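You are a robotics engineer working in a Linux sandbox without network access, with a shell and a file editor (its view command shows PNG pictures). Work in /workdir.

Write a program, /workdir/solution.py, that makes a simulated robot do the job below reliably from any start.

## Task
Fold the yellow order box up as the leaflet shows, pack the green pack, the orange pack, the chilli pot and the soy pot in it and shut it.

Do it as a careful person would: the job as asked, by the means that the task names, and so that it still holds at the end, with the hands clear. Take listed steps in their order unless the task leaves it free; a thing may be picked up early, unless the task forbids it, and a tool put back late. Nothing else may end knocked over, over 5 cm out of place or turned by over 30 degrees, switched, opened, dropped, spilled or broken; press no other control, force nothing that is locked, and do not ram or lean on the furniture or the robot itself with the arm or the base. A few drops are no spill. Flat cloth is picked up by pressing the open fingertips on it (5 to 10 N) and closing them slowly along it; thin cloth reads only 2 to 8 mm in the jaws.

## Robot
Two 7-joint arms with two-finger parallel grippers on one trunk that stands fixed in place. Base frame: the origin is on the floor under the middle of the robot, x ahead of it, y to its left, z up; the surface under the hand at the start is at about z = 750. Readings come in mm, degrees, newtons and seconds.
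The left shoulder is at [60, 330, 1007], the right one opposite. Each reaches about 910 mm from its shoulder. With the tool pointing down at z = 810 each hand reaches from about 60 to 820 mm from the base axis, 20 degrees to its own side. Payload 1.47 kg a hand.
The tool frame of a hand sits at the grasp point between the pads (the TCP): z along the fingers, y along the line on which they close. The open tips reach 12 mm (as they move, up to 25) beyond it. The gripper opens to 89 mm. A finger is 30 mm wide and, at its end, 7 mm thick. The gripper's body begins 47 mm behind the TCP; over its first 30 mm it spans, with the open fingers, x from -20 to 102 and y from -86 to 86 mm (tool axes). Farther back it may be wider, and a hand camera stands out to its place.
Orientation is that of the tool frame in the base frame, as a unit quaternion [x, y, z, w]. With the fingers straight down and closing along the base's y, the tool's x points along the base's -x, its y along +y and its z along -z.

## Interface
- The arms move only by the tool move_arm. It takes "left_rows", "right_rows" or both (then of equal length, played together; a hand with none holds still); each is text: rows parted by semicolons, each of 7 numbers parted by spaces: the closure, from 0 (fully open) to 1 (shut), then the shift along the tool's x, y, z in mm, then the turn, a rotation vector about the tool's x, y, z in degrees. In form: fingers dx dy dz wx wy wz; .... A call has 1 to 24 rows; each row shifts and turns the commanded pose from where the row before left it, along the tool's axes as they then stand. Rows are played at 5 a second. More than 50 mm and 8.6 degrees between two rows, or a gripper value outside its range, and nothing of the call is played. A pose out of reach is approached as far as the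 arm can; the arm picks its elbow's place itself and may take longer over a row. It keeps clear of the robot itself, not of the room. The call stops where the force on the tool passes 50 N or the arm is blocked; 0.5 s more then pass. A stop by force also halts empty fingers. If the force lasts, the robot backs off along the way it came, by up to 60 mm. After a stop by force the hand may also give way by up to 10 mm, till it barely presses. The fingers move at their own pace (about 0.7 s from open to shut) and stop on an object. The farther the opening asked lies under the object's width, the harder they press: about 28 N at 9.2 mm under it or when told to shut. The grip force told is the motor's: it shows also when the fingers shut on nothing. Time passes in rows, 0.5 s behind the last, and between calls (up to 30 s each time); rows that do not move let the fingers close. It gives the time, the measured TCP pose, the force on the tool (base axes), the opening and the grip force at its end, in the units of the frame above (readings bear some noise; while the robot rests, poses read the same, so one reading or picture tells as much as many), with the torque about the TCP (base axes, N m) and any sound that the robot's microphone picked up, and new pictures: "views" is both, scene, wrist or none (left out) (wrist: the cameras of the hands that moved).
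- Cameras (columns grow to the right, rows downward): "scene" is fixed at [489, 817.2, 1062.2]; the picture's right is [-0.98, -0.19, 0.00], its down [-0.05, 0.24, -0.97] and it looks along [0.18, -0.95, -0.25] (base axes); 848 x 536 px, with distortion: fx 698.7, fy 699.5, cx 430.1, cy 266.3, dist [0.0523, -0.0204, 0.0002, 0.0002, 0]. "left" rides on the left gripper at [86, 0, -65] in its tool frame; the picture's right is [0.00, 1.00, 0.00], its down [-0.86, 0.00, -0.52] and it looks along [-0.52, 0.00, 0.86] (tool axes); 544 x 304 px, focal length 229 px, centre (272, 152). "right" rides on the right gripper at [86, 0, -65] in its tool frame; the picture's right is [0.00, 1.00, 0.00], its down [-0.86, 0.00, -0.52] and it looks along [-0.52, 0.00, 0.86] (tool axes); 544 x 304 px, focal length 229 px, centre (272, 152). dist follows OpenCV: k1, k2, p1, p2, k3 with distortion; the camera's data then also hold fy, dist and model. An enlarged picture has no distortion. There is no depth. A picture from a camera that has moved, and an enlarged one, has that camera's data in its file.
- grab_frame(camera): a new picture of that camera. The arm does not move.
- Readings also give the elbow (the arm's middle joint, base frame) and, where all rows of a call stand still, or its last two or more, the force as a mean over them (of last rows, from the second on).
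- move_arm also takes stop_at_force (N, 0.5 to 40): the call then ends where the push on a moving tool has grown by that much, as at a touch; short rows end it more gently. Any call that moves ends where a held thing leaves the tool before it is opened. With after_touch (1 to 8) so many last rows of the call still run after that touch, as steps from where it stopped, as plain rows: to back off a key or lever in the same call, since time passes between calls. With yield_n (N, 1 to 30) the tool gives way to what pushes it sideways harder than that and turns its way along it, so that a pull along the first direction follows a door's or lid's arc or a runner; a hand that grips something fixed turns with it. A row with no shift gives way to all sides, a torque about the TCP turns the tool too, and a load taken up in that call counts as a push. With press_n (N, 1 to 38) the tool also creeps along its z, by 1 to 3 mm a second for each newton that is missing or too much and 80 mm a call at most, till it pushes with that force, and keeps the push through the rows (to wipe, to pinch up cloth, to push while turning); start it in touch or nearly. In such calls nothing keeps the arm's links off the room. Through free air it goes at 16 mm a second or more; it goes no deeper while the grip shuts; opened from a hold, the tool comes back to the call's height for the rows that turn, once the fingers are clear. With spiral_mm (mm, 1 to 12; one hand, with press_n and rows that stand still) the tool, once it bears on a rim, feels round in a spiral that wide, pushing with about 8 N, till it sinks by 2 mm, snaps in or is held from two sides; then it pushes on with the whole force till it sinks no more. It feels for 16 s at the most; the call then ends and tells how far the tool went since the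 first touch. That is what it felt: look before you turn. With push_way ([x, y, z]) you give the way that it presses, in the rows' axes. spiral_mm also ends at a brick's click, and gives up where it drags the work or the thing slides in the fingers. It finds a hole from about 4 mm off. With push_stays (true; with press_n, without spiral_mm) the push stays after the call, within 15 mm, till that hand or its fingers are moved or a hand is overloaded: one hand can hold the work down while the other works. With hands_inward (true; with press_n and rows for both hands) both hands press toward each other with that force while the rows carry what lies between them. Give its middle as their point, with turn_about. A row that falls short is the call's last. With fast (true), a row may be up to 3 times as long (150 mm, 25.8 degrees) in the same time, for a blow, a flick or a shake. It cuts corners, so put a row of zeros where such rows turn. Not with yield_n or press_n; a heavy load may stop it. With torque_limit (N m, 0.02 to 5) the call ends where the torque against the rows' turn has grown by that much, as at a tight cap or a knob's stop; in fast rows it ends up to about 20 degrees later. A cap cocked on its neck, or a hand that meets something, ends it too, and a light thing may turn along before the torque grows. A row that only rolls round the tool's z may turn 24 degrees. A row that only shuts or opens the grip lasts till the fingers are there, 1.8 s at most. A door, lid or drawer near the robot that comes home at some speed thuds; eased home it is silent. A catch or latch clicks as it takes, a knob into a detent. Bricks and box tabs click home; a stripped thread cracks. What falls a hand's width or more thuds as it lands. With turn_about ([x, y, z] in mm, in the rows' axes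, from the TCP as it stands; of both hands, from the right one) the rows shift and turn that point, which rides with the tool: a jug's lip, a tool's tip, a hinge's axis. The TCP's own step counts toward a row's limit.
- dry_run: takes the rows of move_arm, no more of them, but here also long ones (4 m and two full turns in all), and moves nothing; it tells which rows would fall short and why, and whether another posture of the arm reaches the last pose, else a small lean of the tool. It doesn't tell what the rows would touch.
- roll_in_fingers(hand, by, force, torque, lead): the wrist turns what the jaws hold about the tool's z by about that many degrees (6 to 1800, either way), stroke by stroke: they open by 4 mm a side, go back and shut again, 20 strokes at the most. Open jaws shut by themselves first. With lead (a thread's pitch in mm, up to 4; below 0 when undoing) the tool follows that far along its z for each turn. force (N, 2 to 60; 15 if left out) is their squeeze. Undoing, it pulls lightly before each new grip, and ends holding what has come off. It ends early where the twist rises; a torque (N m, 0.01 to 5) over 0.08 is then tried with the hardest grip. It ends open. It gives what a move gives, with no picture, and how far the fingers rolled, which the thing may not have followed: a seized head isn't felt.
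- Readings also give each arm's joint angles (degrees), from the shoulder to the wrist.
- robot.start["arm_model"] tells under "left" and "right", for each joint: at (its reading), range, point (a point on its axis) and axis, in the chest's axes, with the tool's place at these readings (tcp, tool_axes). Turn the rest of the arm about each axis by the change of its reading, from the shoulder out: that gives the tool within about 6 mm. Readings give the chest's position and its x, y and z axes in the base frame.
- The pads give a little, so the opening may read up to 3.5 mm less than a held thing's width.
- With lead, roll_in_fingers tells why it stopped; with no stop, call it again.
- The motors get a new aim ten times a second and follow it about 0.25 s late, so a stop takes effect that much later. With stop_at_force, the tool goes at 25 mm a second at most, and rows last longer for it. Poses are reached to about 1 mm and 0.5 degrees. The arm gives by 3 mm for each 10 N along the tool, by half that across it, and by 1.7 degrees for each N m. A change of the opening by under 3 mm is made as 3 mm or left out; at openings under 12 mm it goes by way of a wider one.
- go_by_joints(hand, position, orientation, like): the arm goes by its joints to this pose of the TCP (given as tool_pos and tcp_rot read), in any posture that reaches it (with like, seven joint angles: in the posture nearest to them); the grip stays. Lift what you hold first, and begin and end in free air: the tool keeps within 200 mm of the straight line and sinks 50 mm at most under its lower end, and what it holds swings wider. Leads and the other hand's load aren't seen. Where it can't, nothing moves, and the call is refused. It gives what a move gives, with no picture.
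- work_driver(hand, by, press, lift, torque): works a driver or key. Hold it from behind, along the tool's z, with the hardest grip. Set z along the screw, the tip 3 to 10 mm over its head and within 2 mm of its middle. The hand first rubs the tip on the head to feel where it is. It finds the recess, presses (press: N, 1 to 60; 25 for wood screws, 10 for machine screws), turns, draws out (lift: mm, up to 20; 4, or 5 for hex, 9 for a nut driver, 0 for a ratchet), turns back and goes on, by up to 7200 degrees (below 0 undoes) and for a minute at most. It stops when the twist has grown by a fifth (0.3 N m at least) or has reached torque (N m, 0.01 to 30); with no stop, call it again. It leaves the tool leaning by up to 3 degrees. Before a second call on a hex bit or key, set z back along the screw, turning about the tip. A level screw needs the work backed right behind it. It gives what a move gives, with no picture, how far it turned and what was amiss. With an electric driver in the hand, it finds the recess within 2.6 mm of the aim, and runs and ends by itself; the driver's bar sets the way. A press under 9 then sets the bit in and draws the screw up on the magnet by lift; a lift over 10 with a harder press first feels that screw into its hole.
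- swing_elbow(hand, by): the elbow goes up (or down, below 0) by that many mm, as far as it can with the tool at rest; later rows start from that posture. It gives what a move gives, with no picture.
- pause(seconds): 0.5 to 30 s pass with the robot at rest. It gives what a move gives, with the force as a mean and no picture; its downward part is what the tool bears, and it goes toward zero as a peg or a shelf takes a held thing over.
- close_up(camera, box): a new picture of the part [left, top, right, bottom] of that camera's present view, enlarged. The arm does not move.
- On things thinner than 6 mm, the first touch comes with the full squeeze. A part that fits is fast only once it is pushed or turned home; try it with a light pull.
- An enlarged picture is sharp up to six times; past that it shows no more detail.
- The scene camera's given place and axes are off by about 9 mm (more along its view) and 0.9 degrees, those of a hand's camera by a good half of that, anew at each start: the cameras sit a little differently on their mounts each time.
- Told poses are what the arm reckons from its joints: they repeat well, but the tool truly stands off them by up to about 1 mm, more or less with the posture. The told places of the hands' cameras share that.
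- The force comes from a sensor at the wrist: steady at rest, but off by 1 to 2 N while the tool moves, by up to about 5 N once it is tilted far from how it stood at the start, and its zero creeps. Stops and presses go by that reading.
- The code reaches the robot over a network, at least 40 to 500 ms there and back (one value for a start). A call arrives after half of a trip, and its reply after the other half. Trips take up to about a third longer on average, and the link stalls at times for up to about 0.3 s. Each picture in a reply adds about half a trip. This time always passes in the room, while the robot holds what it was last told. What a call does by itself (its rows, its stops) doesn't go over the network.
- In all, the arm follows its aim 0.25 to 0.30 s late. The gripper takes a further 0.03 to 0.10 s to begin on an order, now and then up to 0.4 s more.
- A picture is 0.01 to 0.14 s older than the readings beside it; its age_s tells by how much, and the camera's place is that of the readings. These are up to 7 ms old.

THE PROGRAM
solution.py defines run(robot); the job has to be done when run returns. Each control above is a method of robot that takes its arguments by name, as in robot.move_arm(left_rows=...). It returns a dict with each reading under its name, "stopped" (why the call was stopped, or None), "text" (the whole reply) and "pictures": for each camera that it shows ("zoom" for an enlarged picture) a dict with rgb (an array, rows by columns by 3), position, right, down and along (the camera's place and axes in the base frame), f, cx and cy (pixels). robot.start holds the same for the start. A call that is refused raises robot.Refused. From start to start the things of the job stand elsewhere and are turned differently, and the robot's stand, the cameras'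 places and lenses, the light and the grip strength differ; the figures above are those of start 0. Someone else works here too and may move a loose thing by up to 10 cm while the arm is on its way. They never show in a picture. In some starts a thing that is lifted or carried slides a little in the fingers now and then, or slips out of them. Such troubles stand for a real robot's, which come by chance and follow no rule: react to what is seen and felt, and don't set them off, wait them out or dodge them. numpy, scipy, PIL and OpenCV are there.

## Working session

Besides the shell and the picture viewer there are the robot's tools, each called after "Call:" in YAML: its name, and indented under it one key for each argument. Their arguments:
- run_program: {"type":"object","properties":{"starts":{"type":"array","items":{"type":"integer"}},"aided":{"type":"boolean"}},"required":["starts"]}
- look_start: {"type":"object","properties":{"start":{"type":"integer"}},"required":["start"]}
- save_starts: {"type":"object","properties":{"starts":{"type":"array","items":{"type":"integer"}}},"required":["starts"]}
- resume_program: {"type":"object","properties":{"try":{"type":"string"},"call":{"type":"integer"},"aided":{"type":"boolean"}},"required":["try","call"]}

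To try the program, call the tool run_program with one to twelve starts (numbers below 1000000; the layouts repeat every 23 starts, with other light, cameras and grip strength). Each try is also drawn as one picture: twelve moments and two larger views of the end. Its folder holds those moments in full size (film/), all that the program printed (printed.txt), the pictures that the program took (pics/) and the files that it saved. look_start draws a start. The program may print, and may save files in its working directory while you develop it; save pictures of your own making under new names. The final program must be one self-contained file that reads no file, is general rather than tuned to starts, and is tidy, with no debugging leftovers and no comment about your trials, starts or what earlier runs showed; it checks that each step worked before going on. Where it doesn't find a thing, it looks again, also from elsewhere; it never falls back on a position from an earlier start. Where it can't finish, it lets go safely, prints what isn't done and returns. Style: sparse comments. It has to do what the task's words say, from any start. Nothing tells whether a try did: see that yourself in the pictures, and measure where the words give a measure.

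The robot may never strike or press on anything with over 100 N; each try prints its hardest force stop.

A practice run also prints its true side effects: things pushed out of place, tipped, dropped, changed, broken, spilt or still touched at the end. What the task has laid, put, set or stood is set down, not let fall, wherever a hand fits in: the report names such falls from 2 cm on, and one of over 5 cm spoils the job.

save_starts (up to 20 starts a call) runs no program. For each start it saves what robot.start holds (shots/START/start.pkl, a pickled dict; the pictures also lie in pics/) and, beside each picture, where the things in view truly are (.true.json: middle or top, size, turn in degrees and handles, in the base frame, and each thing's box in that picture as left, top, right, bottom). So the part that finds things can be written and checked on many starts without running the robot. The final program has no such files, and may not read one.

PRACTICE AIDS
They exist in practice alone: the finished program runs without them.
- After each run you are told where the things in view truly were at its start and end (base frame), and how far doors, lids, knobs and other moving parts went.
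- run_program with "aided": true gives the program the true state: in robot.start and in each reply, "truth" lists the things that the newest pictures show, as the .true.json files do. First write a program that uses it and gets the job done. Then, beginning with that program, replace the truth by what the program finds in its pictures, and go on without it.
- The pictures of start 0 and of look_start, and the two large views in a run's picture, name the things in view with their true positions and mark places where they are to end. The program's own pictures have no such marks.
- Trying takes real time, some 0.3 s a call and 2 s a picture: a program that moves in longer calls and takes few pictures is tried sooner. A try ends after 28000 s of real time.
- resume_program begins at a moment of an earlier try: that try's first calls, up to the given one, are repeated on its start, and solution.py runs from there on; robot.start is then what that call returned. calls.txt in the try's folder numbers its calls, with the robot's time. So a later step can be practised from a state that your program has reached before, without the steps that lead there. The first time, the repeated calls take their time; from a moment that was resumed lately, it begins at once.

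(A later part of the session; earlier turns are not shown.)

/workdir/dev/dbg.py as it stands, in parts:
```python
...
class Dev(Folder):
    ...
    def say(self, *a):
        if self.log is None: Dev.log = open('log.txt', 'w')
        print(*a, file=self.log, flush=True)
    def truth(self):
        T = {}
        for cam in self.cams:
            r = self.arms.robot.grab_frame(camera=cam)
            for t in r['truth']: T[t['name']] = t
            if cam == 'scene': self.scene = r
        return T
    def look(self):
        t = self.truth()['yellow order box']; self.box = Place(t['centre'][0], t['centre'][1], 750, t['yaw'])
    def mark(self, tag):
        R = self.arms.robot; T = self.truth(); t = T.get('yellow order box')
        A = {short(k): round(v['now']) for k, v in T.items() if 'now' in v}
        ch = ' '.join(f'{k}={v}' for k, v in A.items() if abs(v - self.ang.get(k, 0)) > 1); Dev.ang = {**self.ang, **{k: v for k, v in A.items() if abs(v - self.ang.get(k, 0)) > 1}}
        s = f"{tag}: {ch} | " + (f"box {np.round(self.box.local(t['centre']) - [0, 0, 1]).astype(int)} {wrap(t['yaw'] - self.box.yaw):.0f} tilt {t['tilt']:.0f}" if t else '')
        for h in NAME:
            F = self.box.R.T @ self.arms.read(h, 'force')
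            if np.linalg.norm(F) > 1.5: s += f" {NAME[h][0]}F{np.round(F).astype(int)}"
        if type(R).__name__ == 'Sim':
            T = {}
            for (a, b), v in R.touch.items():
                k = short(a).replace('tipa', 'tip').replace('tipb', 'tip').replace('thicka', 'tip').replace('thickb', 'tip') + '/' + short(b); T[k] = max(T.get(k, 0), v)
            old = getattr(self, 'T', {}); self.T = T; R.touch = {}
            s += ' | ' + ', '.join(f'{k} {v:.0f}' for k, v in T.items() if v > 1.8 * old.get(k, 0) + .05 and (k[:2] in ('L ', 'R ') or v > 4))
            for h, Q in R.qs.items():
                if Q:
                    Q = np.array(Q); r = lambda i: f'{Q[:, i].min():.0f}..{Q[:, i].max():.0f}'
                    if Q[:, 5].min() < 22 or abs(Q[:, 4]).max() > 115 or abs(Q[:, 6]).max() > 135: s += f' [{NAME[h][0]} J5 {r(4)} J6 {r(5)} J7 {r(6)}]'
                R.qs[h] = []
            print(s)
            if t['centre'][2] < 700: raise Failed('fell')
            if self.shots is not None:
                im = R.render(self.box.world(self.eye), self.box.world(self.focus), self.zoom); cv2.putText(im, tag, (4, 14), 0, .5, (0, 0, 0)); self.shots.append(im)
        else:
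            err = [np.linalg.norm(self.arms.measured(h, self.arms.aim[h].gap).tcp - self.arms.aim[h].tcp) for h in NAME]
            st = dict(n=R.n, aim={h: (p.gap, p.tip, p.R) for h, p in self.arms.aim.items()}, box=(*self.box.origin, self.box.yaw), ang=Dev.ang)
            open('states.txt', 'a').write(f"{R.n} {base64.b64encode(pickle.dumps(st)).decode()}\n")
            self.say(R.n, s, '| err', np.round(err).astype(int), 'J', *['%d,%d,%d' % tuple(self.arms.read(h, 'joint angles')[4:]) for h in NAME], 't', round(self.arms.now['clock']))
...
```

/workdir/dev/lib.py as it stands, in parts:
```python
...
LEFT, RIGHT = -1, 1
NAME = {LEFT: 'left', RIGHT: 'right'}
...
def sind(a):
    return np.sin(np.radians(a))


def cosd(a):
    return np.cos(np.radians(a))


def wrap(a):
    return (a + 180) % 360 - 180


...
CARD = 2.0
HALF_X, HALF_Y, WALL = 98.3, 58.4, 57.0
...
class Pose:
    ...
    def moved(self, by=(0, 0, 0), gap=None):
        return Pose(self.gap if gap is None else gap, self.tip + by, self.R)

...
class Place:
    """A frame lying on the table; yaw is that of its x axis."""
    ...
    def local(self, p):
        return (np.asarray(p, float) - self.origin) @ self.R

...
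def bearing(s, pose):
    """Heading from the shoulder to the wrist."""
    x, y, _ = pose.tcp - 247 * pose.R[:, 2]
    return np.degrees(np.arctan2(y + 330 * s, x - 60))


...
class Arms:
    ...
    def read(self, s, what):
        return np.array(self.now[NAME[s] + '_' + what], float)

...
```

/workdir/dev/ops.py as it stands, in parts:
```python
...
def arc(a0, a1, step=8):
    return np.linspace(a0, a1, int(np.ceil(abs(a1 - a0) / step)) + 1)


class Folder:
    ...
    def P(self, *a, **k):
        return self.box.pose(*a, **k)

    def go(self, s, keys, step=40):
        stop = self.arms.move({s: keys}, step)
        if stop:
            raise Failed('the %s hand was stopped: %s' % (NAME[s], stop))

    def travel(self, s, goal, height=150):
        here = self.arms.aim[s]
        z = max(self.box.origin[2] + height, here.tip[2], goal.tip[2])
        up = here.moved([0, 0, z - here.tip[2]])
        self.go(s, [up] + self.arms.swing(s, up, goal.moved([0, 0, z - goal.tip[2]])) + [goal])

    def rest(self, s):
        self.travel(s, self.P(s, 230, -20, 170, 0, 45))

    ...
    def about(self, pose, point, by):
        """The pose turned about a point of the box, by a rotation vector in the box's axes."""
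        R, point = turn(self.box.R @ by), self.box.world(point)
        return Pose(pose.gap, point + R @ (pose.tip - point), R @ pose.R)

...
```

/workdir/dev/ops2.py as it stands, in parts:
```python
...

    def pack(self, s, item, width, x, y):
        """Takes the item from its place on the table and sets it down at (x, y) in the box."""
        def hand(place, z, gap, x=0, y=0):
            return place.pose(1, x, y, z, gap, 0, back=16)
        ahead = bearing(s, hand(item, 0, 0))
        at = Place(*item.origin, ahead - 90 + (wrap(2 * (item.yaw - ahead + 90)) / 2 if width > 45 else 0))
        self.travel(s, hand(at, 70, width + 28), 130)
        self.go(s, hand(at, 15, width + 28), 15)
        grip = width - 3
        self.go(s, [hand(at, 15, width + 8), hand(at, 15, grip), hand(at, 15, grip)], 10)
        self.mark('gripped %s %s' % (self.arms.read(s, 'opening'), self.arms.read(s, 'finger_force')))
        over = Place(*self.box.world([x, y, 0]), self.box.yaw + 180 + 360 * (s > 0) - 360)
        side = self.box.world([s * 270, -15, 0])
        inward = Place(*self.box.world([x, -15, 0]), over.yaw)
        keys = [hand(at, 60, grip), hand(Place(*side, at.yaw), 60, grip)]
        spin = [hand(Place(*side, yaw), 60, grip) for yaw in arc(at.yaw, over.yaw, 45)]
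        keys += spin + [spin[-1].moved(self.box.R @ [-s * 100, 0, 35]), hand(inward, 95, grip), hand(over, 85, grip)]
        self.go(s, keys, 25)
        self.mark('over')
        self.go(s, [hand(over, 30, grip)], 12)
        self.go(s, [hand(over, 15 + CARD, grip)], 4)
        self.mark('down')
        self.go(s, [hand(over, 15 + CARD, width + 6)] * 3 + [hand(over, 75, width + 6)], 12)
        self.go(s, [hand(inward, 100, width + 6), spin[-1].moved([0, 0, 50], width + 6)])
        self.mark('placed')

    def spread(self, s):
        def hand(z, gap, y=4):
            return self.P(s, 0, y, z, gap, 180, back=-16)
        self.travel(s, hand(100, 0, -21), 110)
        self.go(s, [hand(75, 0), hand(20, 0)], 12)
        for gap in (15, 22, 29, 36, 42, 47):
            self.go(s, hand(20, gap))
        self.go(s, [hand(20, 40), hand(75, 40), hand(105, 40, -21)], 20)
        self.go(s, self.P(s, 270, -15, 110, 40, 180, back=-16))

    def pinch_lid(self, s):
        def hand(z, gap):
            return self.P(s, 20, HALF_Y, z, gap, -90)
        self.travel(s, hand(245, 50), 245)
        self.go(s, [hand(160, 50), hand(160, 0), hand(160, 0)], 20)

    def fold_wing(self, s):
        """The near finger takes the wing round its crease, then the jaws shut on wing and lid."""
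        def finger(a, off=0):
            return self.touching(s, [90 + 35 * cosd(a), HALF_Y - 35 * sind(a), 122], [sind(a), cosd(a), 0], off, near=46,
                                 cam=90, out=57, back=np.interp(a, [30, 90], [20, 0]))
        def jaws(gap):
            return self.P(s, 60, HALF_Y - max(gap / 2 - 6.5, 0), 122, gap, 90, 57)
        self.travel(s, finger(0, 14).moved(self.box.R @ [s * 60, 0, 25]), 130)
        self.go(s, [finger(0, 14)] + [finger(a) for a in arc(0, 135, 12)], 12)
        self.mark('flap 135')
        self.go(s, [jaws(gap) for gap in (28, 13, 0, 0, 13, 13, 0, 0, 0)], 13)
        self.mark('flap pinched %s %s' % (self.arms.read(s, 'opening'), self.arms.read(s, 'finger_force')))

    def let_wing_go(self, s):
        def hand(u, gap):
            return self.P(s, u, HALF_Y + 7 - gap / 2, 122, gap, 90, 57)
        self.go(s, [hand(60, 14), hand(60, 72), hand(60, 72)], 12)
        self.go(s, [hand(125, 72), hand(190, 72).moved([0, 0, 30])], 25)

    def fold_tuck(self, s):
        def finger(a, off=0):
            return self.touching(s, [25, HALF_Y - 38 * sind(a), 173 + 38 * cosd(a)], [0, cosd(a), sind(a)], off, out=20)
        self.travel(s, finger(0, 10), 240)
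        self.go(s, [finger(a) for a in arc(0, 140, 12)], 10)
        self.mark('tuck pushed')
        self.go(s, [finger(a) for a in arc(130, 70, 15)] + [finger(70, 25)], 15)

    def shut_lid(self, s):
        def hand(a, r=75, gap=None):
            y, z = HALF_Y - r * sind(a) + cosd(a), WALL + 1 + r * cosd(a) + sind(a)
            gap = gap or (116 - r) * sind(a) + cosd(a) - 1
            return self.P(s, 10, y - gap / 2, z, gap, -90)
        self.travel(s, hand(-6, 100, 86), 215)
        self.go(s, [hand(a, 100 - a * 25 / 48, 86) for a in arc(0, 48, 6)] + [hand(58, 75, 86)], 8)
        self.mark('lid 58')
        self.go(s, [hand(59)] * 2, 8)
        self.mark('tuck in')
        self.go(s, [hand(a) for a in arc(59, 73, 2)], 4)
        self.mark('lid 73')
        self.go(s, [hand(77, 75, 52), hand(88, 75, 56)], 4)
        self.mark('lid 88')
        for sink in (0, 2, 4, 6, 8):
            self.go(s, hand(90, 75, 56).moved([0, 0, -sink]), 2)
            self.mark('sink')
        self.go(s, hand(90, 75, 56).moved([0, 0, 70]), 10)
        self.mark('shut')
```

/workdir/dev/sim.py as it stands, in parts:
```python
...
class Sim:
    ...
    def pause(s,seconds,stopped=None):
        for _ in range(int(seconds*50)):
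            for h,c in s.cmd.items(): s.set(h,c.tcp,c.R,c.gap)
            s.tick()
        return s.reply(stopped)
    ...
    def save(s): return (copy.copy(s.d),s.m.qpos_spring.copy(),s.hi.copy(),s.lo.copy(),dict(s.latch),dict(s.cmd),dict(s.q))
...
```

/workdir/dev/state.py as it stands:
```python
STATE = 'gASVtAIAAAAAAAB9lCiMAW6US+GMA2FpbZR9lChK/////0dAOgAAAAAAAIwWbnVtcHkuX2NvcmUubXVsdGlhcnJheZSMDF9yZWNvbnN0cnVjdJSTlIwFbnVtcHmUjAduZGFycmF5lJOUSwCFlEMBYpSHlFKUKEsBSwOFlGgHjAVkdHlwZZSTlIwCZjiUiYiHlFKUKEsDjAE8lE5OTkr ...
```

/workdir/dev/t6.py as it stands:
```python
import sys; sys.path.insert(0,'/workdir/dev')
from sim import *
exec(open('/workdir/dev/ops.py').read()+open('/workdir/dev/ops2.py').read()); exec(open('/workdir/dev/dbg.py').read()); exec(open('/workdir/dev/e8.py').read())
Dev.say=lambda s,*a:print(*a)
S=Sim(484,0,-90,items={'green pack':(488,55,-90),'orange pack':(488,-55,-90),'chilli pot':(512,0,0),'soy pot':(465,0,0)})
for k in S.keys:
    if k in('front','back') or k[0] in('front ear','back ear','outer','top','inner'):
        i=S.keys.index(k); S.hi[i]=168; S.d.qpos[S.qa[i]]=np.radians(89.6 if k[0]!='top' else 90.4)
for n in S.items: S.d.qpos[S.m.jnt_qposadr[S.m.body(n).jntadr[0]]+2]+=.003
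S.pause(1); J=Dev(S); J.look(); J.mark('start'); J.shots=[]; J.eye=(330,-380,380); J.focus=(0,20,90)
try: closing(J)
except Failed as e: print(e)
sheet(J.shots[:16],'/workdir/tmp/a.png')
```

```bash
cd /workdir; python3 - <<'E'
import re
p='dev/ops2.py'; t=open(p).read()
t=t.replace('''        self.travel(s, hand(at, 70, width + 28), 130)
        self.go(s, hand(at, 15, width + 28), 15)
        grip = width - 3
        self.go(s, [hand(at, 15, width + 8), hand(at, 15, grip), hand(at, 15, grip)], 10)
''','''        self.travel(s, hand(at, 70, width + 28), 130)
        item = self.find(name)
        at = Place(*item.origin, at.yaw)
        low = 15 if width > 45 else 19
        self.go(s, [hand(at, 70, width + 28), hand(at, low, width + 28)], 15)
        grip = width - 3
        self.go(s, [hand(at, low, width + 8), hand(at, low, grip), hand(at, low, grip)], 10)
''')
t=t.replace("def pack(self, s, item, width, x, y):","def pack(self, s, name, width, x, y):").replace("        ahead = bearing(s, hand(item, 0, 0))","        item = self.find(name)\n        ahead = bearing(s, hand(item, 0, 0))")
t=t.replace('''        self.mark('over')
        self.go(s, [hand(over, 30, grip)], 12)
        self.go(s, [hand(over, 15 + CARD, grip)], 4)
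        self.mark('down')
        self.go(s, [hand(over, 15 + CARD, width + 6)] * 3 + [hand(over, 75, width + 6)], 12)
        self.go(s, [hand(inward, 100, width + 6), spin[-1].moved([0, 0, 50], width + 6)])
        self.mark('placed')
''','''        self.say('loaded', self.arms.robot.pause(seconds=1)[NAME[s] + '_force'])
        self.go(s, [hand(over, low + 15, grip)], 12)
        self.go(s, [hand(over, low + CARD, grip)], 4)
        self.go(s, [hand(over, low + CARD, width + 4)] * 3 + [hand(over, 85, width + 4)], 12)
        self.say('empty', self.arms.robot.pause(seconds=1)[NAME[s] + '_force'])
        self.go(s, [hand(inward, 100, width + 4), spin[-1].moved([0, 0, 50], width + 4)])
        self.mark('placed')
''')
t=t.replace("for gap in (15, 22, 29, 36, 42, 47):","for gap in (15, 22, 28, 34):").replace("[hand(20, 40), hand(75, 40), hand(105, 40, -21)]","[hand(20, 28), hand(75, 28), hand(105, 28, -21)]")
t=t.replace('''        self.go(s, [hand(160, 50), hand(160, 0), hand(160, 0)], 20)
''','''        self.go(s, [hand(160, 50), hand(160, 0), hand(160, 0)], 20)
        self.mark('pinched')
        self.go(s, [self.about(hand(160, 0), [0, HALF_Y, WALL + 1], [a, 0, 0]) for a in arc(0, 48, 4)], 10)
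        self.mark('creased')
        self.go(s, [self.about(hand(160, 0), [0, HALF_Y, WALL + 1], [a, 0, 0]) for a in arc(48, -4, 4)] + [hand(160, 0)], 10)
''')
t=t.replace('''    def fold_wing(self, s):''','''    def fold_wing(self, s, gaps=(28, 13, 0, 0, 13, 13, 0, 0, 0)):''').replace("for gap in (28, 13, 0, 0, 13, 13, 0, 0, 0)], 13)","for gap in gaps], 13)")
t=t.replace('''    def fold_tuck(self, s):''','''    def square_wing(self, s, lid=0):
        def finger(u, d):
            return self.about(self.P(s, u, HALF_Y - d, 118, 0, 180, back=-45), [0, HALF_Y, WALL + 1], [lid, 0, 0])
        self.travel(s, finger(50, 100), 130)
        self.go(s, [finger(50, 36), finger(66, 36)], 20)
        self.go(s, [finger(82.5, 36)] * 2, 4)
        self.mark('squared')
        self.go(s, [finger(60, 36), finger(60, 110), finger(200, 110)], 25)

    def fold_tuck(self, s):''')
open(p,'w').write(t)
p='dev/dbg.py'; t=open(p).read()
t=t.replace("    def mark(self, tag):","    def find(self, name):\n        t = self.truth()[name]; return Place(*t['centre'][:2], 750, t['yaw'])\n    def mark(self, tag):")
open(p,'w').write(t)
E
cat > dev/e8.py <<'E'


def items(J):
    T = J.truth(); J.say({k: (J.box.local(T[k]['centre']).round().tolist(), round(wrap(T[k]['yaw'] - J.box.yaw))) for k in T if ('pack' in k or 'pot' in k) and 'centre' in T[k] and abs(J.box.local(T[k]['centre'])[0]) < 150})


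def packing(J):
    J.pack(LEFT, 'green pack', 50, -42, 4); J.pack(RIGHT, 'orange pack', 50, 42, 4); items(J)
    J.spread(RIGHT); J.mark('spread'); items(J)
    J.pack(LEFT, 'chilli pot', 40, 0, 28); J.pack(RIGHT, 'soy pot', 40, 0, -19); items(J)


def closing(J):
    J.pinch_lid(RIGHT); J.mark('lid held'); J.fold_wing(LEFT, (28, 22, 18, 15, 15))
    for g in (11, 0):
        J.go(LEFT, [J.P(LEFT, 60, HALF_Y - max(g / 2 - 6.5, 0), 122, g, 90, 57)] * 3); J.mark('gap %s' % J.arms.read(LEFT, 'opening'))
    p = J.arms.aim[RIGHT].moved(gap=40); J.go(RIGHT, [p, p, p.moved([0, 0, 85])], 25); J.go(RIGHT, J.arms.aim[RIGHT].moved(J.box.R @ [160, 50, 0]))
    J.fold_wing(RIGHT, (28, 22, 18, 18)); J.let_wing_go(RIGHT); J.mark('right wing')
    J.fold_tuck(RIGHT); J.mark('tuck'); J.rest(RIGHT); J.let_wing_go(LEFT); J.mark('left wing')
    J.square_wing(LEFT); J.mark('square'); J.look()
    J.shut_lid(RIGHT)


def run(robot):
    J = Dev(robot); J.look()
    try:
        for s in NAME: J.go(s, J.arms.aim[s].moved(J.box.R @ [s * 90, -40, 30]))
        packing(J); J.look(); J.mark('packed'); closing(J)
    except Failed as e: J.mark(str(e))
E
python3 dev/t6.py 2>&1 | cut -c1-230
```

```text
start: front=90 back=90 Lfe=90 Lbe=90 Louter=90 Ltop=90 Linner=90 Rfe=90 Rbe=90 Router=90 Rtop=90 Rinner=90 | box [0 0 0] 0 tilt 0 | 
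pinched:  | box [0 0 0] -0 tilt 0 | R tip/tuck 20, R tip/lid 22
creased: lid=48 | box [0 1 0] -0 tilt 0 | 
lid held: back=85 lid=6 | box [ 0 -4  0] -0 tilt 0 | 
flap 135: Lwing=133 | box [ 1 -5  0] 0 tilt 0 lF[-2 -1  0] rF[2 0 0] | L tip/Lwing 3
flap pinched 15.280461173287023 0.8464256729783557: Lwing=166 | box [ 0 -4  0] -0 tilt 0 lF[ 1 -2  0] rF[-1  2  0] | 
gap 11.27855993512317: Lwing=170 | box [ 0 -3  0] -0 tilt 0 lF[ 1 -2  0] rF[-1  2  0] | 
gap 1.95695496446824: Lwing=180 | box [ 0 -5  0] 0 tilt 0 | L tip/Lwing 15, L tip/lid 29
flap 135: Rwing=133 | box [-1 -5  0] -0 tilt 0 lF[-3  0  1] rF[2 0 0] | R tip/Rwing 4
flap pinched 18.36425405297733 1.0940491729161153: Rwing=161 | box [ 0 -4  0] 1 tilt 0 lF[-1  2  1] rF[ 1 -2  0] | 
right wing: Rwing=89 | box [ 0 -5  0] -0 tilt 0 | 
tuck pushed: tuck=134 | box [ 0 -5  1] -0 tilt 1 lF[0 1 1] rF[ 0 -1  5] | R tip/tuck 5
tuck: tuck=71 | box [ 0 -5  0] -0 tilt 0 | 
left wing: back=90 lid=24 Lwing=96 | box [14  7  0] -5 tilt 0 | 
squared:  | box [30 21  0] -9 tilt 0 | L tip/tuck 2
square:  | box [30 21  0] -9 tilt 0 |  [l J5 -105..-84 J6 16..29 J7 -64..-62]
lid 58: lid=57 | box [0 0 0] 0 tilt 0 rF[0 0 2] | R tip/tuck 0, R tip/lid 3
tuck in: tuck=120 | box [0 0 0] -0 tilt 0 rF[0 0 3] | R tip/lid 9, R tip/tuck 4
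lid 73: lid=71 tuck=104 | box [0 1 0] 0 tilt 0 rF[0 0 4] | 
lid 88: front=85 lid=87 tuck=92 | box [0 0 0] -0 tilt 0 rF[0 0 2] | Lfe/Ltop 4, Rfe/Rtop 4
sink: front=87 lid=89 | box [0 0 0] -0 tilt 0 rF[0 0 2] | 
sink: front=89 lid=91 tuck=90 | box [0 0 0] -0 tilt 0 rF[0 0 2] | 
sink:  | box [0 0 0] -0 tilt 0 rF[0 0 5] | R tip/lid 5
sink:  | box [0 0 0] -0 tilt 0 rF[ 1 -1 11] | floor/tuck 6, R tip/lid 11
sink:  | box [0 0 0] -0 tilt 0 rF[ 1 -1 16] | 
shut: lid=51 tuck=71 | box [0 0 0] -0 tilt 0 | 
```

```bash
cd /workdir; sed -i 's/J.square_wing(LEFT);/J.square_wing(LEFT, 8);/' dev/e8.py; ./from 028 225; ./mk dev/lib.py dev/ops.py dev/ops2.py dev/dbg.py dev/state.py dev/e8.py
```

```text
runs/028_start36 951
```

Call:
resume_program:
  try: "028_start36"
  call: 225
  aided: true

```text
start 36: the program ran to its end; ended at 571 s after 224 calls; force stops 1, the hardest at 54 N; side effects: order box lid is still touched; order box flap is still touched; picture: runs/030_start36/film.png
truly, at the start (base frame, mm): yellow order box middle [567.0, 32.0, 751.0], turned -98.0 degrees; green pack middle [517.0, 317.0, 764.0], turned -77.0 degrees; yellow order box inside top [571.0, 32.0, 752.0], turned -98.0 degrees; orange pack middle [537.0, -335.0, 764.0], turned -116.0 degrees; chilli pot middle [674.0, 298.0, 764.0], turned -80.0 degrees; soy pot middle [646.0, -359.0, 764.0], turned -61.0 degrees; yellow order box left front ear middle [501.0, 165.0, 751.0], turned to -0.0 degrees (shut 90.0, open 0.0); yellow order box front wall middle [481.0, 45.0, 751.0], turned to 0.0 degrees (shut 90.0, open 0.0); yellow order box left outer wall middle [586.0, 158.0, 751.0], turned to -0.0 degrees (shut 90.0, open 0.0); yellow order box left wall top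 middle [590.0, 189.0, 751.0], turned to 0.0 degrees (shut 90.0, open 0.0); yellow order box left inner wall middle [595.0, 219.0, 751.0], turned to 0.0 degrees (shut 90.0, open 0.0); yellow order box right inner wall middle [539.0, -154.0, 751.0], turned to 0.0 degrees (shut 90.0, open 0.0); yellow order box right front ear middle [465.0, -75.0, 751.0], turned to -0.0 degrees (shut 90.0, open 0.0); yellow order box right wall top middle [544.0, -124.0, 751.0], turned to 0.0 degrees (shut 90.0, open 0.0); yellow order box right outer wall middle [548.0, -93.0, 751.0], turned to -0.0 degrees (shut 90.0, open 0.0); yellow order box left back ear middle [670.0, 140.0, 751.0], turned to 0.0 degrees (shut 90.0, open 0.0)
truly, at the end (base frame, mm): yellow order box middle [424.0, 6.0, 762.0], turned -93.0 degrees; orange pack middle [435.0, -54.0, 775.0], turned 89.0 degrees; chilli pot middle [458.0, 4.0, 771.0], turned 97.0 degrees; soy pot middle [417.0, 4.0, 780.0], turned 115.0 degrees; yellow order box lid middle [482.0, 3.0, 863.0], turned to 24.8 degrees (shut 90.0, open 0.0); yellow order box tuck flap middle [446.0, 5.0, 909.0], turned to 100.5 degrees (shut 90.0, open 0.0); yellow order box right lid wing middle [456.0, -88.0, 860.0], turned to 83.3 degrees (shut 90.0, open 0.0); yellow order box back wall middle [488.0, 2.0, 779.0], turned to 88.7 degrees (shut 90.0, open 0.0); yellow order box right wall top middle [430.0, -91.0, 818.0], turned to 94.8 degrees (shut 90.0, open 0.0); yellow order box left lid wing middle [465.0, 96.0, 860.0], turned to 85.2 degrees (shut 90.0, open 0.0); yellow order box front wall middle [372.0, 9.0, 802.0], turned to 89.5 degrees (shut 90.0, open 0.0); yellow order box left wall top middle [441.0, 101.0, 818.0], turned to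 91.0 degrees (shut 90.0, open 0.0); yellow order box right inner wall middle [425.0, -88.0, 790.0], turned to 85.7 degrees (shut 90.0, open 0.0); yellow order box right front ear middle [392.0, -89.0, 796.0], turned to 89.5 degrees (shut 90.0, open 0.0); yellow order box left outer wall middle [435.0, 104.0, 791.0], turned to 89.5 degrees (shut 90.0, open 0.0)
truly, parts that move: yellow order box left front ear turns from 90 (shut) to 0 (open) degrees: -0 at the start, -0 to 89.5 on the way, 89.5 at the end; yellow order box front wall turns from 90 (shut) to 0 (open) degrees: 0 at the start, 0 to 89.5 on the way, 89.5 at the end; yellow order box left outer wall turns from 90 (shut) to 0 (open) degrees: -0 at the start, -0 to 89.6 on the way, 89.5 at the end; yellow order box left wall top turns from 90 (shut) to 0 (open) degrees: 0 at the start, 0 to 91.9 on the way, 91 at the end; yellow order box left inner wall turns from 90 (shut) to 0 (open) degrees: 0 at the start, 0 to 88.4 on the way, 88.3 at the end; yellow order box right inner wall turns from 90 (shut) to 0 (open) degrees: 0 at the start, 0 to 87.4 on the way, 85.7 at the end; yellow order box right front ear turns from 90 (shut) to 0 (open) degrees: -0 at the start, -0 to 89.5 on the way, 89.5 at the end; yellow order box right wall top turns from 90 (shut) to 0 (open) degrees: 0 at the start, 0 to 94.8 on the way, 94.8 at the end
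```

```bash
cd /workdir; ./lg
```

```text
== runs/030_start36 calls 449
from 225
242 gripped 50.0 18.7: lid=1 back=89 | box [0 0 0] 0 tilt 0 | err [1 1] J -44,71,44 19,21,17 t 305
loaded [-0.2, -0.4, -0.5]
empty [0.0, -0.5, 0.0]
253 placed:  | box [0 0 0] 0 tilt 0 | err [1 1] J -79,72,-122 19,21,17 t 326
265 gripped 50.0 17.5:  | box [0 0 0] 0 tilt 0 | err [1 1] J -79,72,-121 -14,59,33 t 333
loaded [-0.5, -0.1, -0.7]
empty [-0.3, -0.1, -0.4]
276 placed:  | box [0 0 0] 0 tilt 0 | err [1 1] J -79,72,-121 -61,48,-123 t 355
{'green pack': ([-41.0, 3.0, 16.0], -180), 'orange pack': ([43.0, 2.0, 16.0], -180)}
290 spread:  | box [0 0 0] 0 tilt 0 | err [1 2] J -79,72,-121 -64,53,-121 t 370
{'green pack': ([-55.0, 3.0, 16.0], 179), 'orange pack': ([58.0, 2.0, 16.0], -180)}
306 gripped 38.8 3.8:  | box [0 0 0] 0 tilt 0 | err [1 2] J -42,94,9 -64,53,-121 t 384
loaded [0.0, -0.5, -0.2]
empty [0.0, -0.4, 0.2]
318 placed:  | box [0 0 0] 0 tilt 0 | err [2 2] J -75,67,-123 -64,53,-121 t 409
331 gripped 39.2 3.6:  | box [0 0 0] 0 tilt 0 | err [2 1] J -75,67,-123 -32,81,13 t 421
loaded [-0.3, 0.3, -0.5]
empty [-0.2, 0.1, -0.6]
343 placed:  | box [0 0 0] 0 tilt 0 | err [2 3] J -75,67,-123 -65,53,-120 t 444
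{'green pack': ([-57.0, 3.0, 16.0], 178), 'orange pack': ([59.0, 3.0, 16.0], -179), 'chilli pot': ([-0.0, 24.0, 16.0], -171), 'soy pot': ([2.0, -20.0, 16.0], -153)}
352 packed:  | box [0 0 0] 0 tilt 0 | err [2 3] J -75,67,-123 -65,53,-120 t 444
357 pinched:  | box [ 0 -1  0] 0 tilt 0 | err [2 4] J -75,67,-123 -33,71,-33 t 455
361 creased: lid=46 back=91 | box [0 2 0] 0 tilt 0 rF[ 1 -1  1] | err [2 4] J -75,67,-123 -83,37,30 t 459
365 lid held: lid=2 back=89 | box [ 0 -1  0] 0 tilt 0 | err [2 4] J -75,67,-123 -34,72,-32 t 463
371 flap 135: Lwing=134 | box [ 0 -2  0] 0 tilt 0 | err [2 4] J 23,35,75 -34,72,-32 t 479
375 flap pinched 15.5 0.4: Lwing=168 | box [-1 -1  0] 0 tilt 0 | err [2 4] J 23,35,76 -35,72,-32 t 481
379 gap 10.8: Lwing=172 | box [-1 -1  0] 0 tilt 0 lF[ 0 -2  0] | err [2 4] J 23,35,76 -35,72,-32 t 482
383 gap 7.2:  | box [0 0 0] 0 tilt 0 lF[-1 -4  0] rF[0 3 0] | err [3 4] J 23,35,75 -35,72,-32 t 484
391 flap 135: Rwing=128 lid=0 | box [-1 -1  0] 0 tilt 0 lF[-1  0  0] | err [2 3] J 23,35,76 54,39,57 t 503
395 flap pinched 18.0 0.4: Rwing=156 | box [0 0 0] 0 tilt 0 | err [2 4] J 23,35,76 54,38,58 t 505
400 right wing: Rwing=83 | box [0 0 0] 1 tilt 0 | err [2 4] J 23,35,76 53,59,51 t 509
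406 tuck pushed: tuck=127 | box [ 0 -1  0] 0 tilt 0 rF[ 0 -1  2] | err [2 4] J 23,35,76 37,51,6 t 520
410 tuck: tuck=66 | box [0 0 0] 0 tilt 0 | err [2 4] J 23,35,76 31,60,11 t 523
416 left wing: Lwing=104 lid=9 | box [0 1 0] 0 tilt 0 | err [2 4] J 20,50,72 -24,63,81 t 531
424 squared: Lwing=80 | box [0 1 0] 0 tilt 0 | err [2 4] J -117,59,-60 -24,63,81 t 548
428 square: Lwing=84 | box [0 1 0] 0 tilt 0 | err [1 4] J -147,12,-8 -24,63,81 t 551
437 lid 58: lid=25 back=91 | box [ -2 -42   0] 2 tilt 0 rF[0 0 4] | err [1 4] J -147,12,-8 -43,60,-16 t 564
441 tuck in: lid=-1 tuck=116 | box [ -3 -64   0] 0 tilt 0 rF[-2  1  4] | err [1 5] J -147,12,-8 -42,62,-19 t 566
445 lid 73:  |  rF[ 9  3 33] | err [ 1 21] J -147,12,-8 -44,60,-17 t 568
STOP 446 stopped in row 7 (right hand): the force on the tool passed its limit at 54 N (the readings are from after the
449 the right hand was stopped: stopped in row 7 (right hand): the force on the tool passed its limit at 54 N (the readings are from after the stop); the commanded pose is now the measured one: lid=25 tuck=100 back=89 Rtop=95 | box [ -5 -61  11] 0 tilt 11 lF[ 0 -2  0] rF[ 0 -1  7] | err [0 0] J -147,12,-8 -46,56,-14 t 571
```

```bash
cd /workdir
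python3 - <<'E'
p='dev/ops2.py'; t=open(p).read()
a=t.index('    def square_wing'); b=t.index('    def fold_tuck')
t=t[:a]+t[b:]
t=t.replace('''    def pinch_lid(self, s):''','''    def gather(self, s):
        """Presses a fingertip on each pack and draws both against the pots, which leaves room for the lid's wings."""
        def hand(z, gap, y=4):
            return self.P(s, 0, y, z, gap, 180, back=-16, at=(12.5, 0))
        self.travel(s, hand(100, 84, -21), 100)
        self.go(s, [hand(75, 84), hand(38, 84)], 12)
        self.go(s, hand(29, 84), 3)
        self.mark('on packs')
        self.go(s, [hand(29, gap) for gap in (80.5, 77, 73.5, 70, 66.5, 63, 63)])
        self.mark('drawn')
        self.go(s, [hand(36, 63), hand(75, 63), hand(105, 63, -21)], 12)
        self.go(s, self.P(s, 270, -15, 110, 40, 180, back=-16))

    def pinch_lid(self, s):''')
t=t.replace("gap = gap or (116 - r) * sind(a) + cosd(a) - 1","gap = gap or (116 - r) * sind(a) + cosd(a) + 52 * sind(max(0, 69 - a))")
t=t.replace("hand(a, 100 - a * 25 / 48, 86) for a in arc(0, 48, 6)] + [hand(58, 75, 86)]","hand(a, 100 - a * 22 / 48, 86) for a in arc(0, 48, 6)] + [hand(58, 78, 86)]").replace("def hand(a, r=75, gap=None)","def hand(a, r=78, gap=None)").replace(", 75, 52)",", 78, 52)").replace(", 75, 56)",", 78, 56)")
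open(p,'w').write(t)
p='dev/e8.py'; t=open(p).read()
a=t.index('def closing'); b=t.index('def run')
t=t[:a]+'''def closing(J):
    J.pinch_lid(RIGHT); J.mark('lid held'); J.fold_wing(LEFT)
    p = J.arms.aim[RIGHT].moved(gap=40); J.go(RIGHT, [p, p, p.moved([0, 0, 85])], 25)
    J.fold_tuck(RIGHT); J.mark('tuck'); J.go(RIGHT, J.arms.aim[RIGHT].moved(J.box.R @ [170, 0, 0]))
    J.fold_wing(RIGHT); J.let_wing_go(RIGHT); J.mark('right wing')
    J.let_wing_go(LEFT); J.mark('left wing'); J.look()
    J.shut_lid(RIGHT)


def run(robot):
    J = Dev(robot); J.look()
    try:
        J.gather(RIGHT); items(J); J.look(); J.mark('packed'); closing(J)
    except Failed as e: J.mark(str(e))
'''
open(p,'w').write(t)
E
python3 dev/t6.py 2>&1 | cut -c1-200 | tail -16; ./from 030 352; ./mk dev/lib.py dev/ops.py dev/ops2.py dev/dbg.py dev/state.py dev/e8.py
```

```text
tuck pushed: tuck=134 | box [ 0 -6  1] 0 tilt 1 rF[ 0 -1  5] | Rbe/Rtop 4
tuck: tuck=71 | box [ 0 -5  0] -0 tilt 0 | 
flap 135: Rwing=134 | box [ 0 -5  0] -0 tilt 0 lF[-2  0  0] rF[2 0 0] | R tip/Rwing 4
flap pinched 1.9652618633242833 28.0: Rwing=180 | box [ 0 -5  0] 0 tilt 0 | R tip/Rwing 18, R tip/lid 29
right wing: Rwing=96 | box [ 0 -5  0] -0 tilt 0 | 
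left wing: back=90 lid=24 Lwing=96 | box [15  6  0] -5 tilt 0 | Lbe/Ltop 8, Rbe/Rtop 7
lid 58: lid=57 | box [0 0 0] 0 tilt 0 rF[0 0 2] | R tip/tuck 0, R tip/lid 3
tuck in: tuck=95 | box [0 0 0] 0 tilt 0 rF[0 0 2] | R tip/tuck 2
lid 73: front=85 lid=65 | box [ 0 -1  0] 0 tilt 0 rF[ 2  4 29] | back/Rtop 4, R tip/lid 25, R tip/tuck 16, front/tuck 22, Lfe/Ltop 6, Rfe/Rtop 7
lid 88: front=90 lid=86 tuck=66 | box [ 0 -4  0] -0 tilt 0 rF[0 0 3] | floor/orange pack 86, back/Ltop 8, back/Rtop 8, R tip/lid 67, orange pack/Rwing 85
sink: tuck=58 | box [ 0 -4  0] -0 tilt 0 rF[ 1 -1  9] | 
sink: lid=88 tuck=53 | box [ 0 -4  0] -0 tilt 0 rF[ 1 -2 13] | 
sink: tuck=49 | box [ 1 -4  0] -0 tilt 0 rF[ 1 -3 18] | 
sink: tuck=46 | box [ 1 -5  0] -0 tilt 0 rF[ 2 -4 23] | 
sink: tuck=42 | box [ 1 -5  0] -0 tilt 0 rF[ 2 -5 29] | 
shut: lid=49 tuck=71 | box [ 0 -6  0] -0 tilt 0 | 
runs/030_start36 947
```

Call:
resume_program:
  try: "030_start36"
  call: 352
  aided: true

```text
start 36: the program ran to its end; ended at 579 s after 124 calls; force stops 0; side effects: none; picture: runs/031_start36/film.png
truly, at the start (base frame, mm): yellow order box middle [567.0, 32.0, 751.0], turned -98.0 degrees; green pack middle [517.0, 317.0, 764.0], turned -77.0 degrees; yellow order box inside top [571.0, 32.0, 752.0], turned -98.0 degrees; orange pack middle [537.0, -335.0, 764.0], turned -116.0 degrees; chilli pot middle [674.0, 298.0, 764.0], turned -80.0 degrees; soy pot middle [646.0, -359.0, 764.0], turned -61.0 degrees; yellow order box left front ear middle [501.0, 165.0, 751.0], turned to -0.0 degrees (shut 90.0, open 0.0); yellow order box front wall middle [481.0, 45.0, 751.0], turned to 0.0 degrees (shut 90.0, open 0.0); yellow order box left outer wall middle [586.0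, 158.0, 751.0], turned to -0.0 degrees (shut 90.0, open 0.0); yellow order box left wall top middle [590.0, 189.0, 751.0], turned to 0.0 degrees (shut 90.0, open 0.0); yellow order box left inner wall middle [595.0, 219.0, 751.0], turned to 0.0 degrees (shut 90.0, open 0.0); yellow order box right inner wall middle [539.0, -154.0, 751.0], turned to 0.0 degrees (shut 90.0, open 0.0); yellow order box right front ear middle [465.0, -75.0, 751.0], turned to -0.0 degrees (shut 90.0, open 0.0); yellow order box right wall top middle [544.0, -124.0, 751.0], turned to 0.0 degrees (shut 90.0, open 0.0); yellow order box right outer wall middle [548.0, -93.0, 751.0], turned to -0.0 degrees (shut 90.0, open 0.0); yellow order box left back ear middle [670.0, 140.0, 751.0], turned to 0.0 degrees (shut 90.0, open 0.0)
truly, at the end (base frame, mm): yellow order box lid middle [473.0, -1.0, 817.0], turned to 81.1 degrees (shut 90.0, open 0.0); yellow order box tuck flap middle [416.0, 3.0, 800.0], turned to 97.3 degrees (shut 90.0, open 0.0); yellow order box front wall middle [413.0, 3.0, 779.0], turned to 90.7 degrees (shut 90.0, open 0.0); yellow order box left lid wing middle [474.0, 84.0, 797.0], turned to 103.2 degrees (shut 90.0, open 0.0); yellow order box left wall top middle [478.0, 95.0, 808.0], turned to 91.0 degrees (shut 90.0, open 0.0); yellow order box back wall middle [530.0, -5.0, 780.0], turned to 90.1 degrees (shut 90.0, open 0.0); yellow order box left outer wall middle [479.0, 98.0, 780.0], turned to 89.5 degrees (shut 90.0, open 0.0)
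truly, parts that move: yellow order box left front ear turns from 90 (shut) to 0 (open) degrees: -0 at the start, -0 to 89.5 on the way, 89.5 at the end; yellow order box front wall turns from 90 (shut) to 0 (open) degrees: 0 at the start, 0 to 91.4 on the way, 90.7 at the end; yellow order box left outer wall turns from 90 (shut) to 0 (open) degrees: -0 at the start, -0 to 89.6 on the way, 89.5 at the end; yellow order box left wall top turns from 90 (shut) to 0 (open) degrees: 0 at the start, 0 to 91.9 on the way, 91 at the end; yellow order box left inner wall turns from 90 (shut) to 0 (open) degrees: 0 at the start, 0 to 88.4 on the way, 88.3 at the end; yellow order box right inner wall turns from 90 (shut) to 0 (open) degrees: 0 at the start, 0 to 87.4 on the way, 87.4 at the end; yellow order box right front ear turns from 90 (shut) to 0 (open) degrees: -0 at the start, -0 to 89.5 on the way, 89.5 at the end; yellow order box right wall top turns from 90 (shut) to 0 (open) degrees: 0 at the start, 0 to 92 on the way, 91.9 at the end
```

```bash
cd /workdir; ./lg
```

```text
== runs/031_start36 calls 476
from 352
361 on packs:  | box [0 0 0] 0 tilt 0 | err [2 4] J -75,67,-123 -67,47,-91 t 453
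365 drawn:  | box [ 0 -1  0] 0 tilt 0 rF[0 0 3] | err [2 4] J -75,67,-123 -67,47,-91 t 456
{'green pack': ([-48.0, 3.0, 16.0], 178), 'orange pack': ([48.0, 4.0, 16.0], -178), 'chilli pot': ([-0.0, 24.0, 16.0], -171), 'soy pot': ([2.0, -20.0, 16.0], -153)}
376 packed:  | box [0 0 0] 0 tilt 0 | err [2 3] J -75,67,-123 -64,52,-121 t 461
381 pinched:  | box [ 0 -1  0] 0 tilt 0 | err [2 3] J -75,67,-123 -33,70,-33 t 470
385 creased: lid=46 back=91 | box [0 1 0] 0 tilt 0 | err [2 3] J -75,67,-123 -83,37,31 t 474
389 lid held: lid=1 back=89 | box [-1 -2  0] 0 tilt 0 | err [2 3] J -75,67,-123 -34,71,-32 t 478
395 flap 135: Lwing=134 | box [-1 -2  0] 0 tilt 0 | err [3 3] J 22,35,76 -34,71,-32 t 494
399 flap pinched 7.2 27.9: Lwing=172 | box [ 0 -1  0] -1 tilt 0 lF[-1 -5  0] rF[1 4 0] | err [2 3] J 22,35,76 -34,71,-32 t 499
405 tuck pushed: tuck=128 | box [0 0 0] 0 tilt 0 rF[ 0 -1  2] | err [2 4] J 22,34,76 -7,43,37 t 511
409 tuck: tuck=66 | box [0 1 0] 1 tilt 0 | err [2 4] J 22,34,76 -3,53,35 t 513
416 flap 135: Rwing=126 | box [0 0 0] 0 tilt 0 | err [2 3] J 22,34,76 28,28,74 t 527
420 flap pinched 6.8 10.1: Rwing=172 | box [ 0 -1  0] 0 tilt 0 lF[ 1 -2  0] | err [2 3] J 22,35,76 28,27,75 t 536
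425 right wing: Rwing=102 | box [1 1 0] 1 tilt 0 | err [2 2] J 22,34,76 25,44,70 t 542
430 left wing: Lwing=104 | box [0 4 0] -1 tilt 0 | err [2 2] J 20,50,71 25,44,70 t 546
439 lid 58: lid=54 back=91 | box [ 1 -1  0] 0 tilt 0 | err [2 4] J 20,50,71 11,48,-54 t 561
443 tuck in: tuck=95 lid=56 | box [ 0 -2  0] 0 tilt 0 rF[-1 -1  1] | err [2 4] J 20,50,71 12,51,-56 t 564
447 lid 73: tuck=98 lid=64 front=87 | box [ 0 -1  0] 0 tilt 0 rF[ 4 -1 15] | err [ 2 10] J 20,50,71 14,48,-56 t 566
451 lid 88: tuck=104 lid=62 front=91 |  rF[ 2  6 21] | err [ 2 17] J 20,50,71 15,46,-57 t 569
455 sink:  |  rF[ 2  7 25] | err [ 2 19] J 20,50,71 15,46,-57 t 570
459 sink:  |  rF[ 4  6 27] | err [ 2 20] J 20,50,71 16,46,-57 t 572
463 sink:  |  rF[ 4  5 24] | err [ 2 19] J 20,50,71 16,46,-58 t 573
467 sink: tuck=106 |  rF[ 0  0 10] | err [2 8] J 20,50,71 16,44,-57 t 574
471 sink: tuck=99 lid=79 |  rF[ 0 -3  9] | err [2 7] J 20,50,71 16,44,-57 t 575
STOP 472 stopped in row 3 (right hand): the held thing left the tool; the commanded pose is now the measured one
476 shut: lid=81 tuck=97 |  | err [0 1] J 20,50,71 9,54,-52 t 578
```

View /workdir/runs/031_start36/film.png

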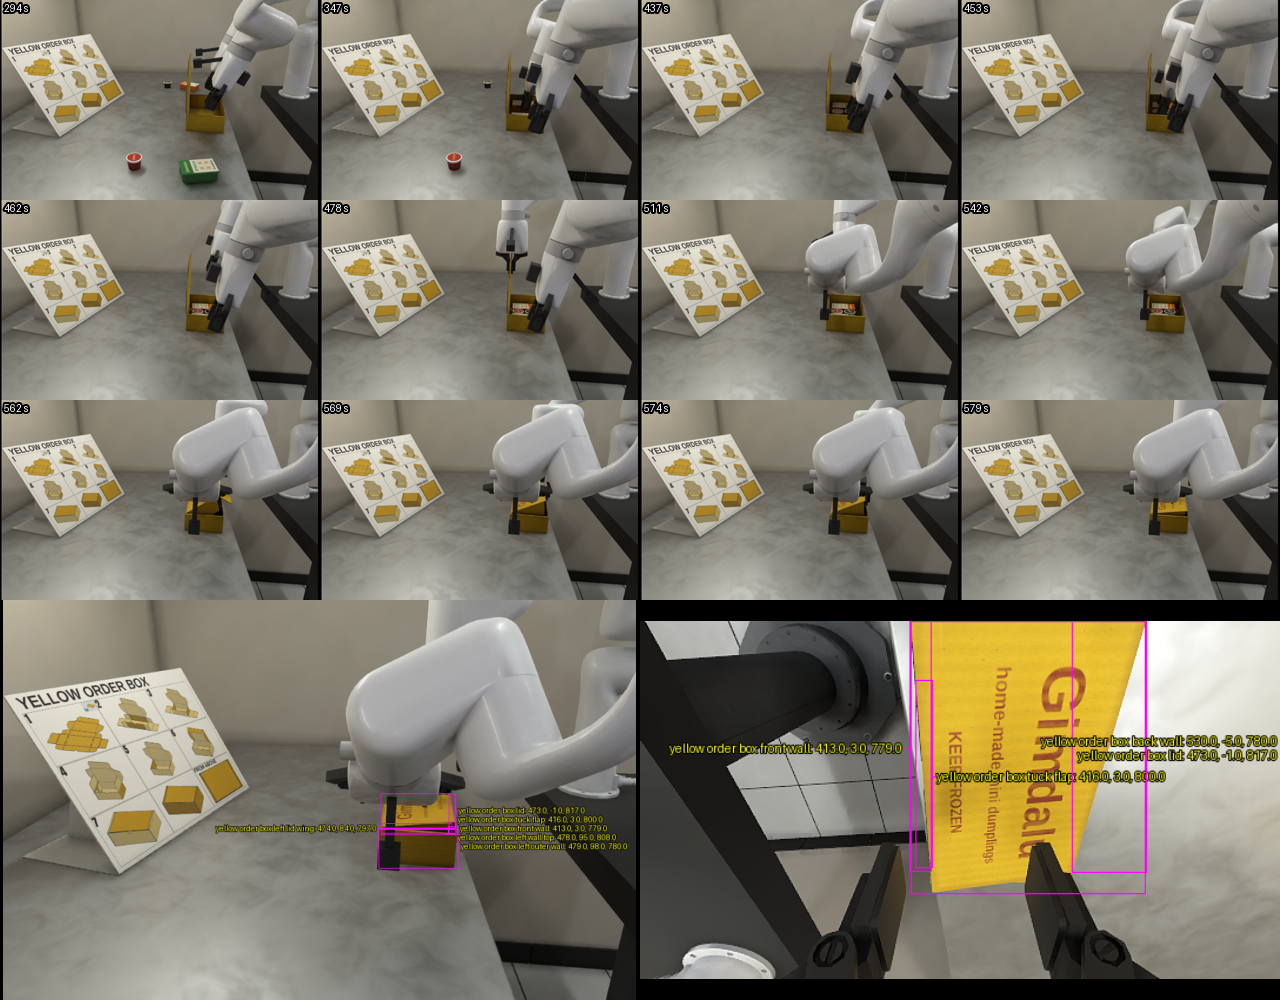

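```bash
cd /workdir; ls runs/031_start36/film runs/031_start36/pics | tail -32; python3 - <<'E'
from PIL import Image
import glob
fs=sorted(glob.glob('/workdir/runs/031_start36/pics/*right.png'))
print([f.split('/')[-1] for f in fs[-10:]])
W=Image.new('RGB',(544*2,304*3))
for i,f in enumerate([fs[-10],fs[-9],fs[-8],fs[-7],fs[-3],fs[-2]]): W.paste(Image.open(f),(544*(i%2),304*(i//2)))
W.save('/workdir/tmp/a.png')
E
```

```text
503_scene.json
503_scene.png
505_left.json
505_left.png
506_right.json
506_right.png
507_scene.json
507_scene.png
509_left.json
509_left.png
510_right.json
510_right.png
511_scene.json
511_scene.png
513_left.json
513_left.png
514_right.json
514_right.png
515_scene.json
515_scene.png
517_left.json
517_left.png
518_right.json
518_right.png
519_scene.json
519_scene.png
522_left.json
522_left.png
523_right.json
523_right.png
524_scene.json
524_scene.png
['486_right.png', '490_right.png', '494_right.png', '498_right.png', '502_right.png', '506_right.png', '510_right.png', '514_right.png', '518_right.png', '523_right.png']
```

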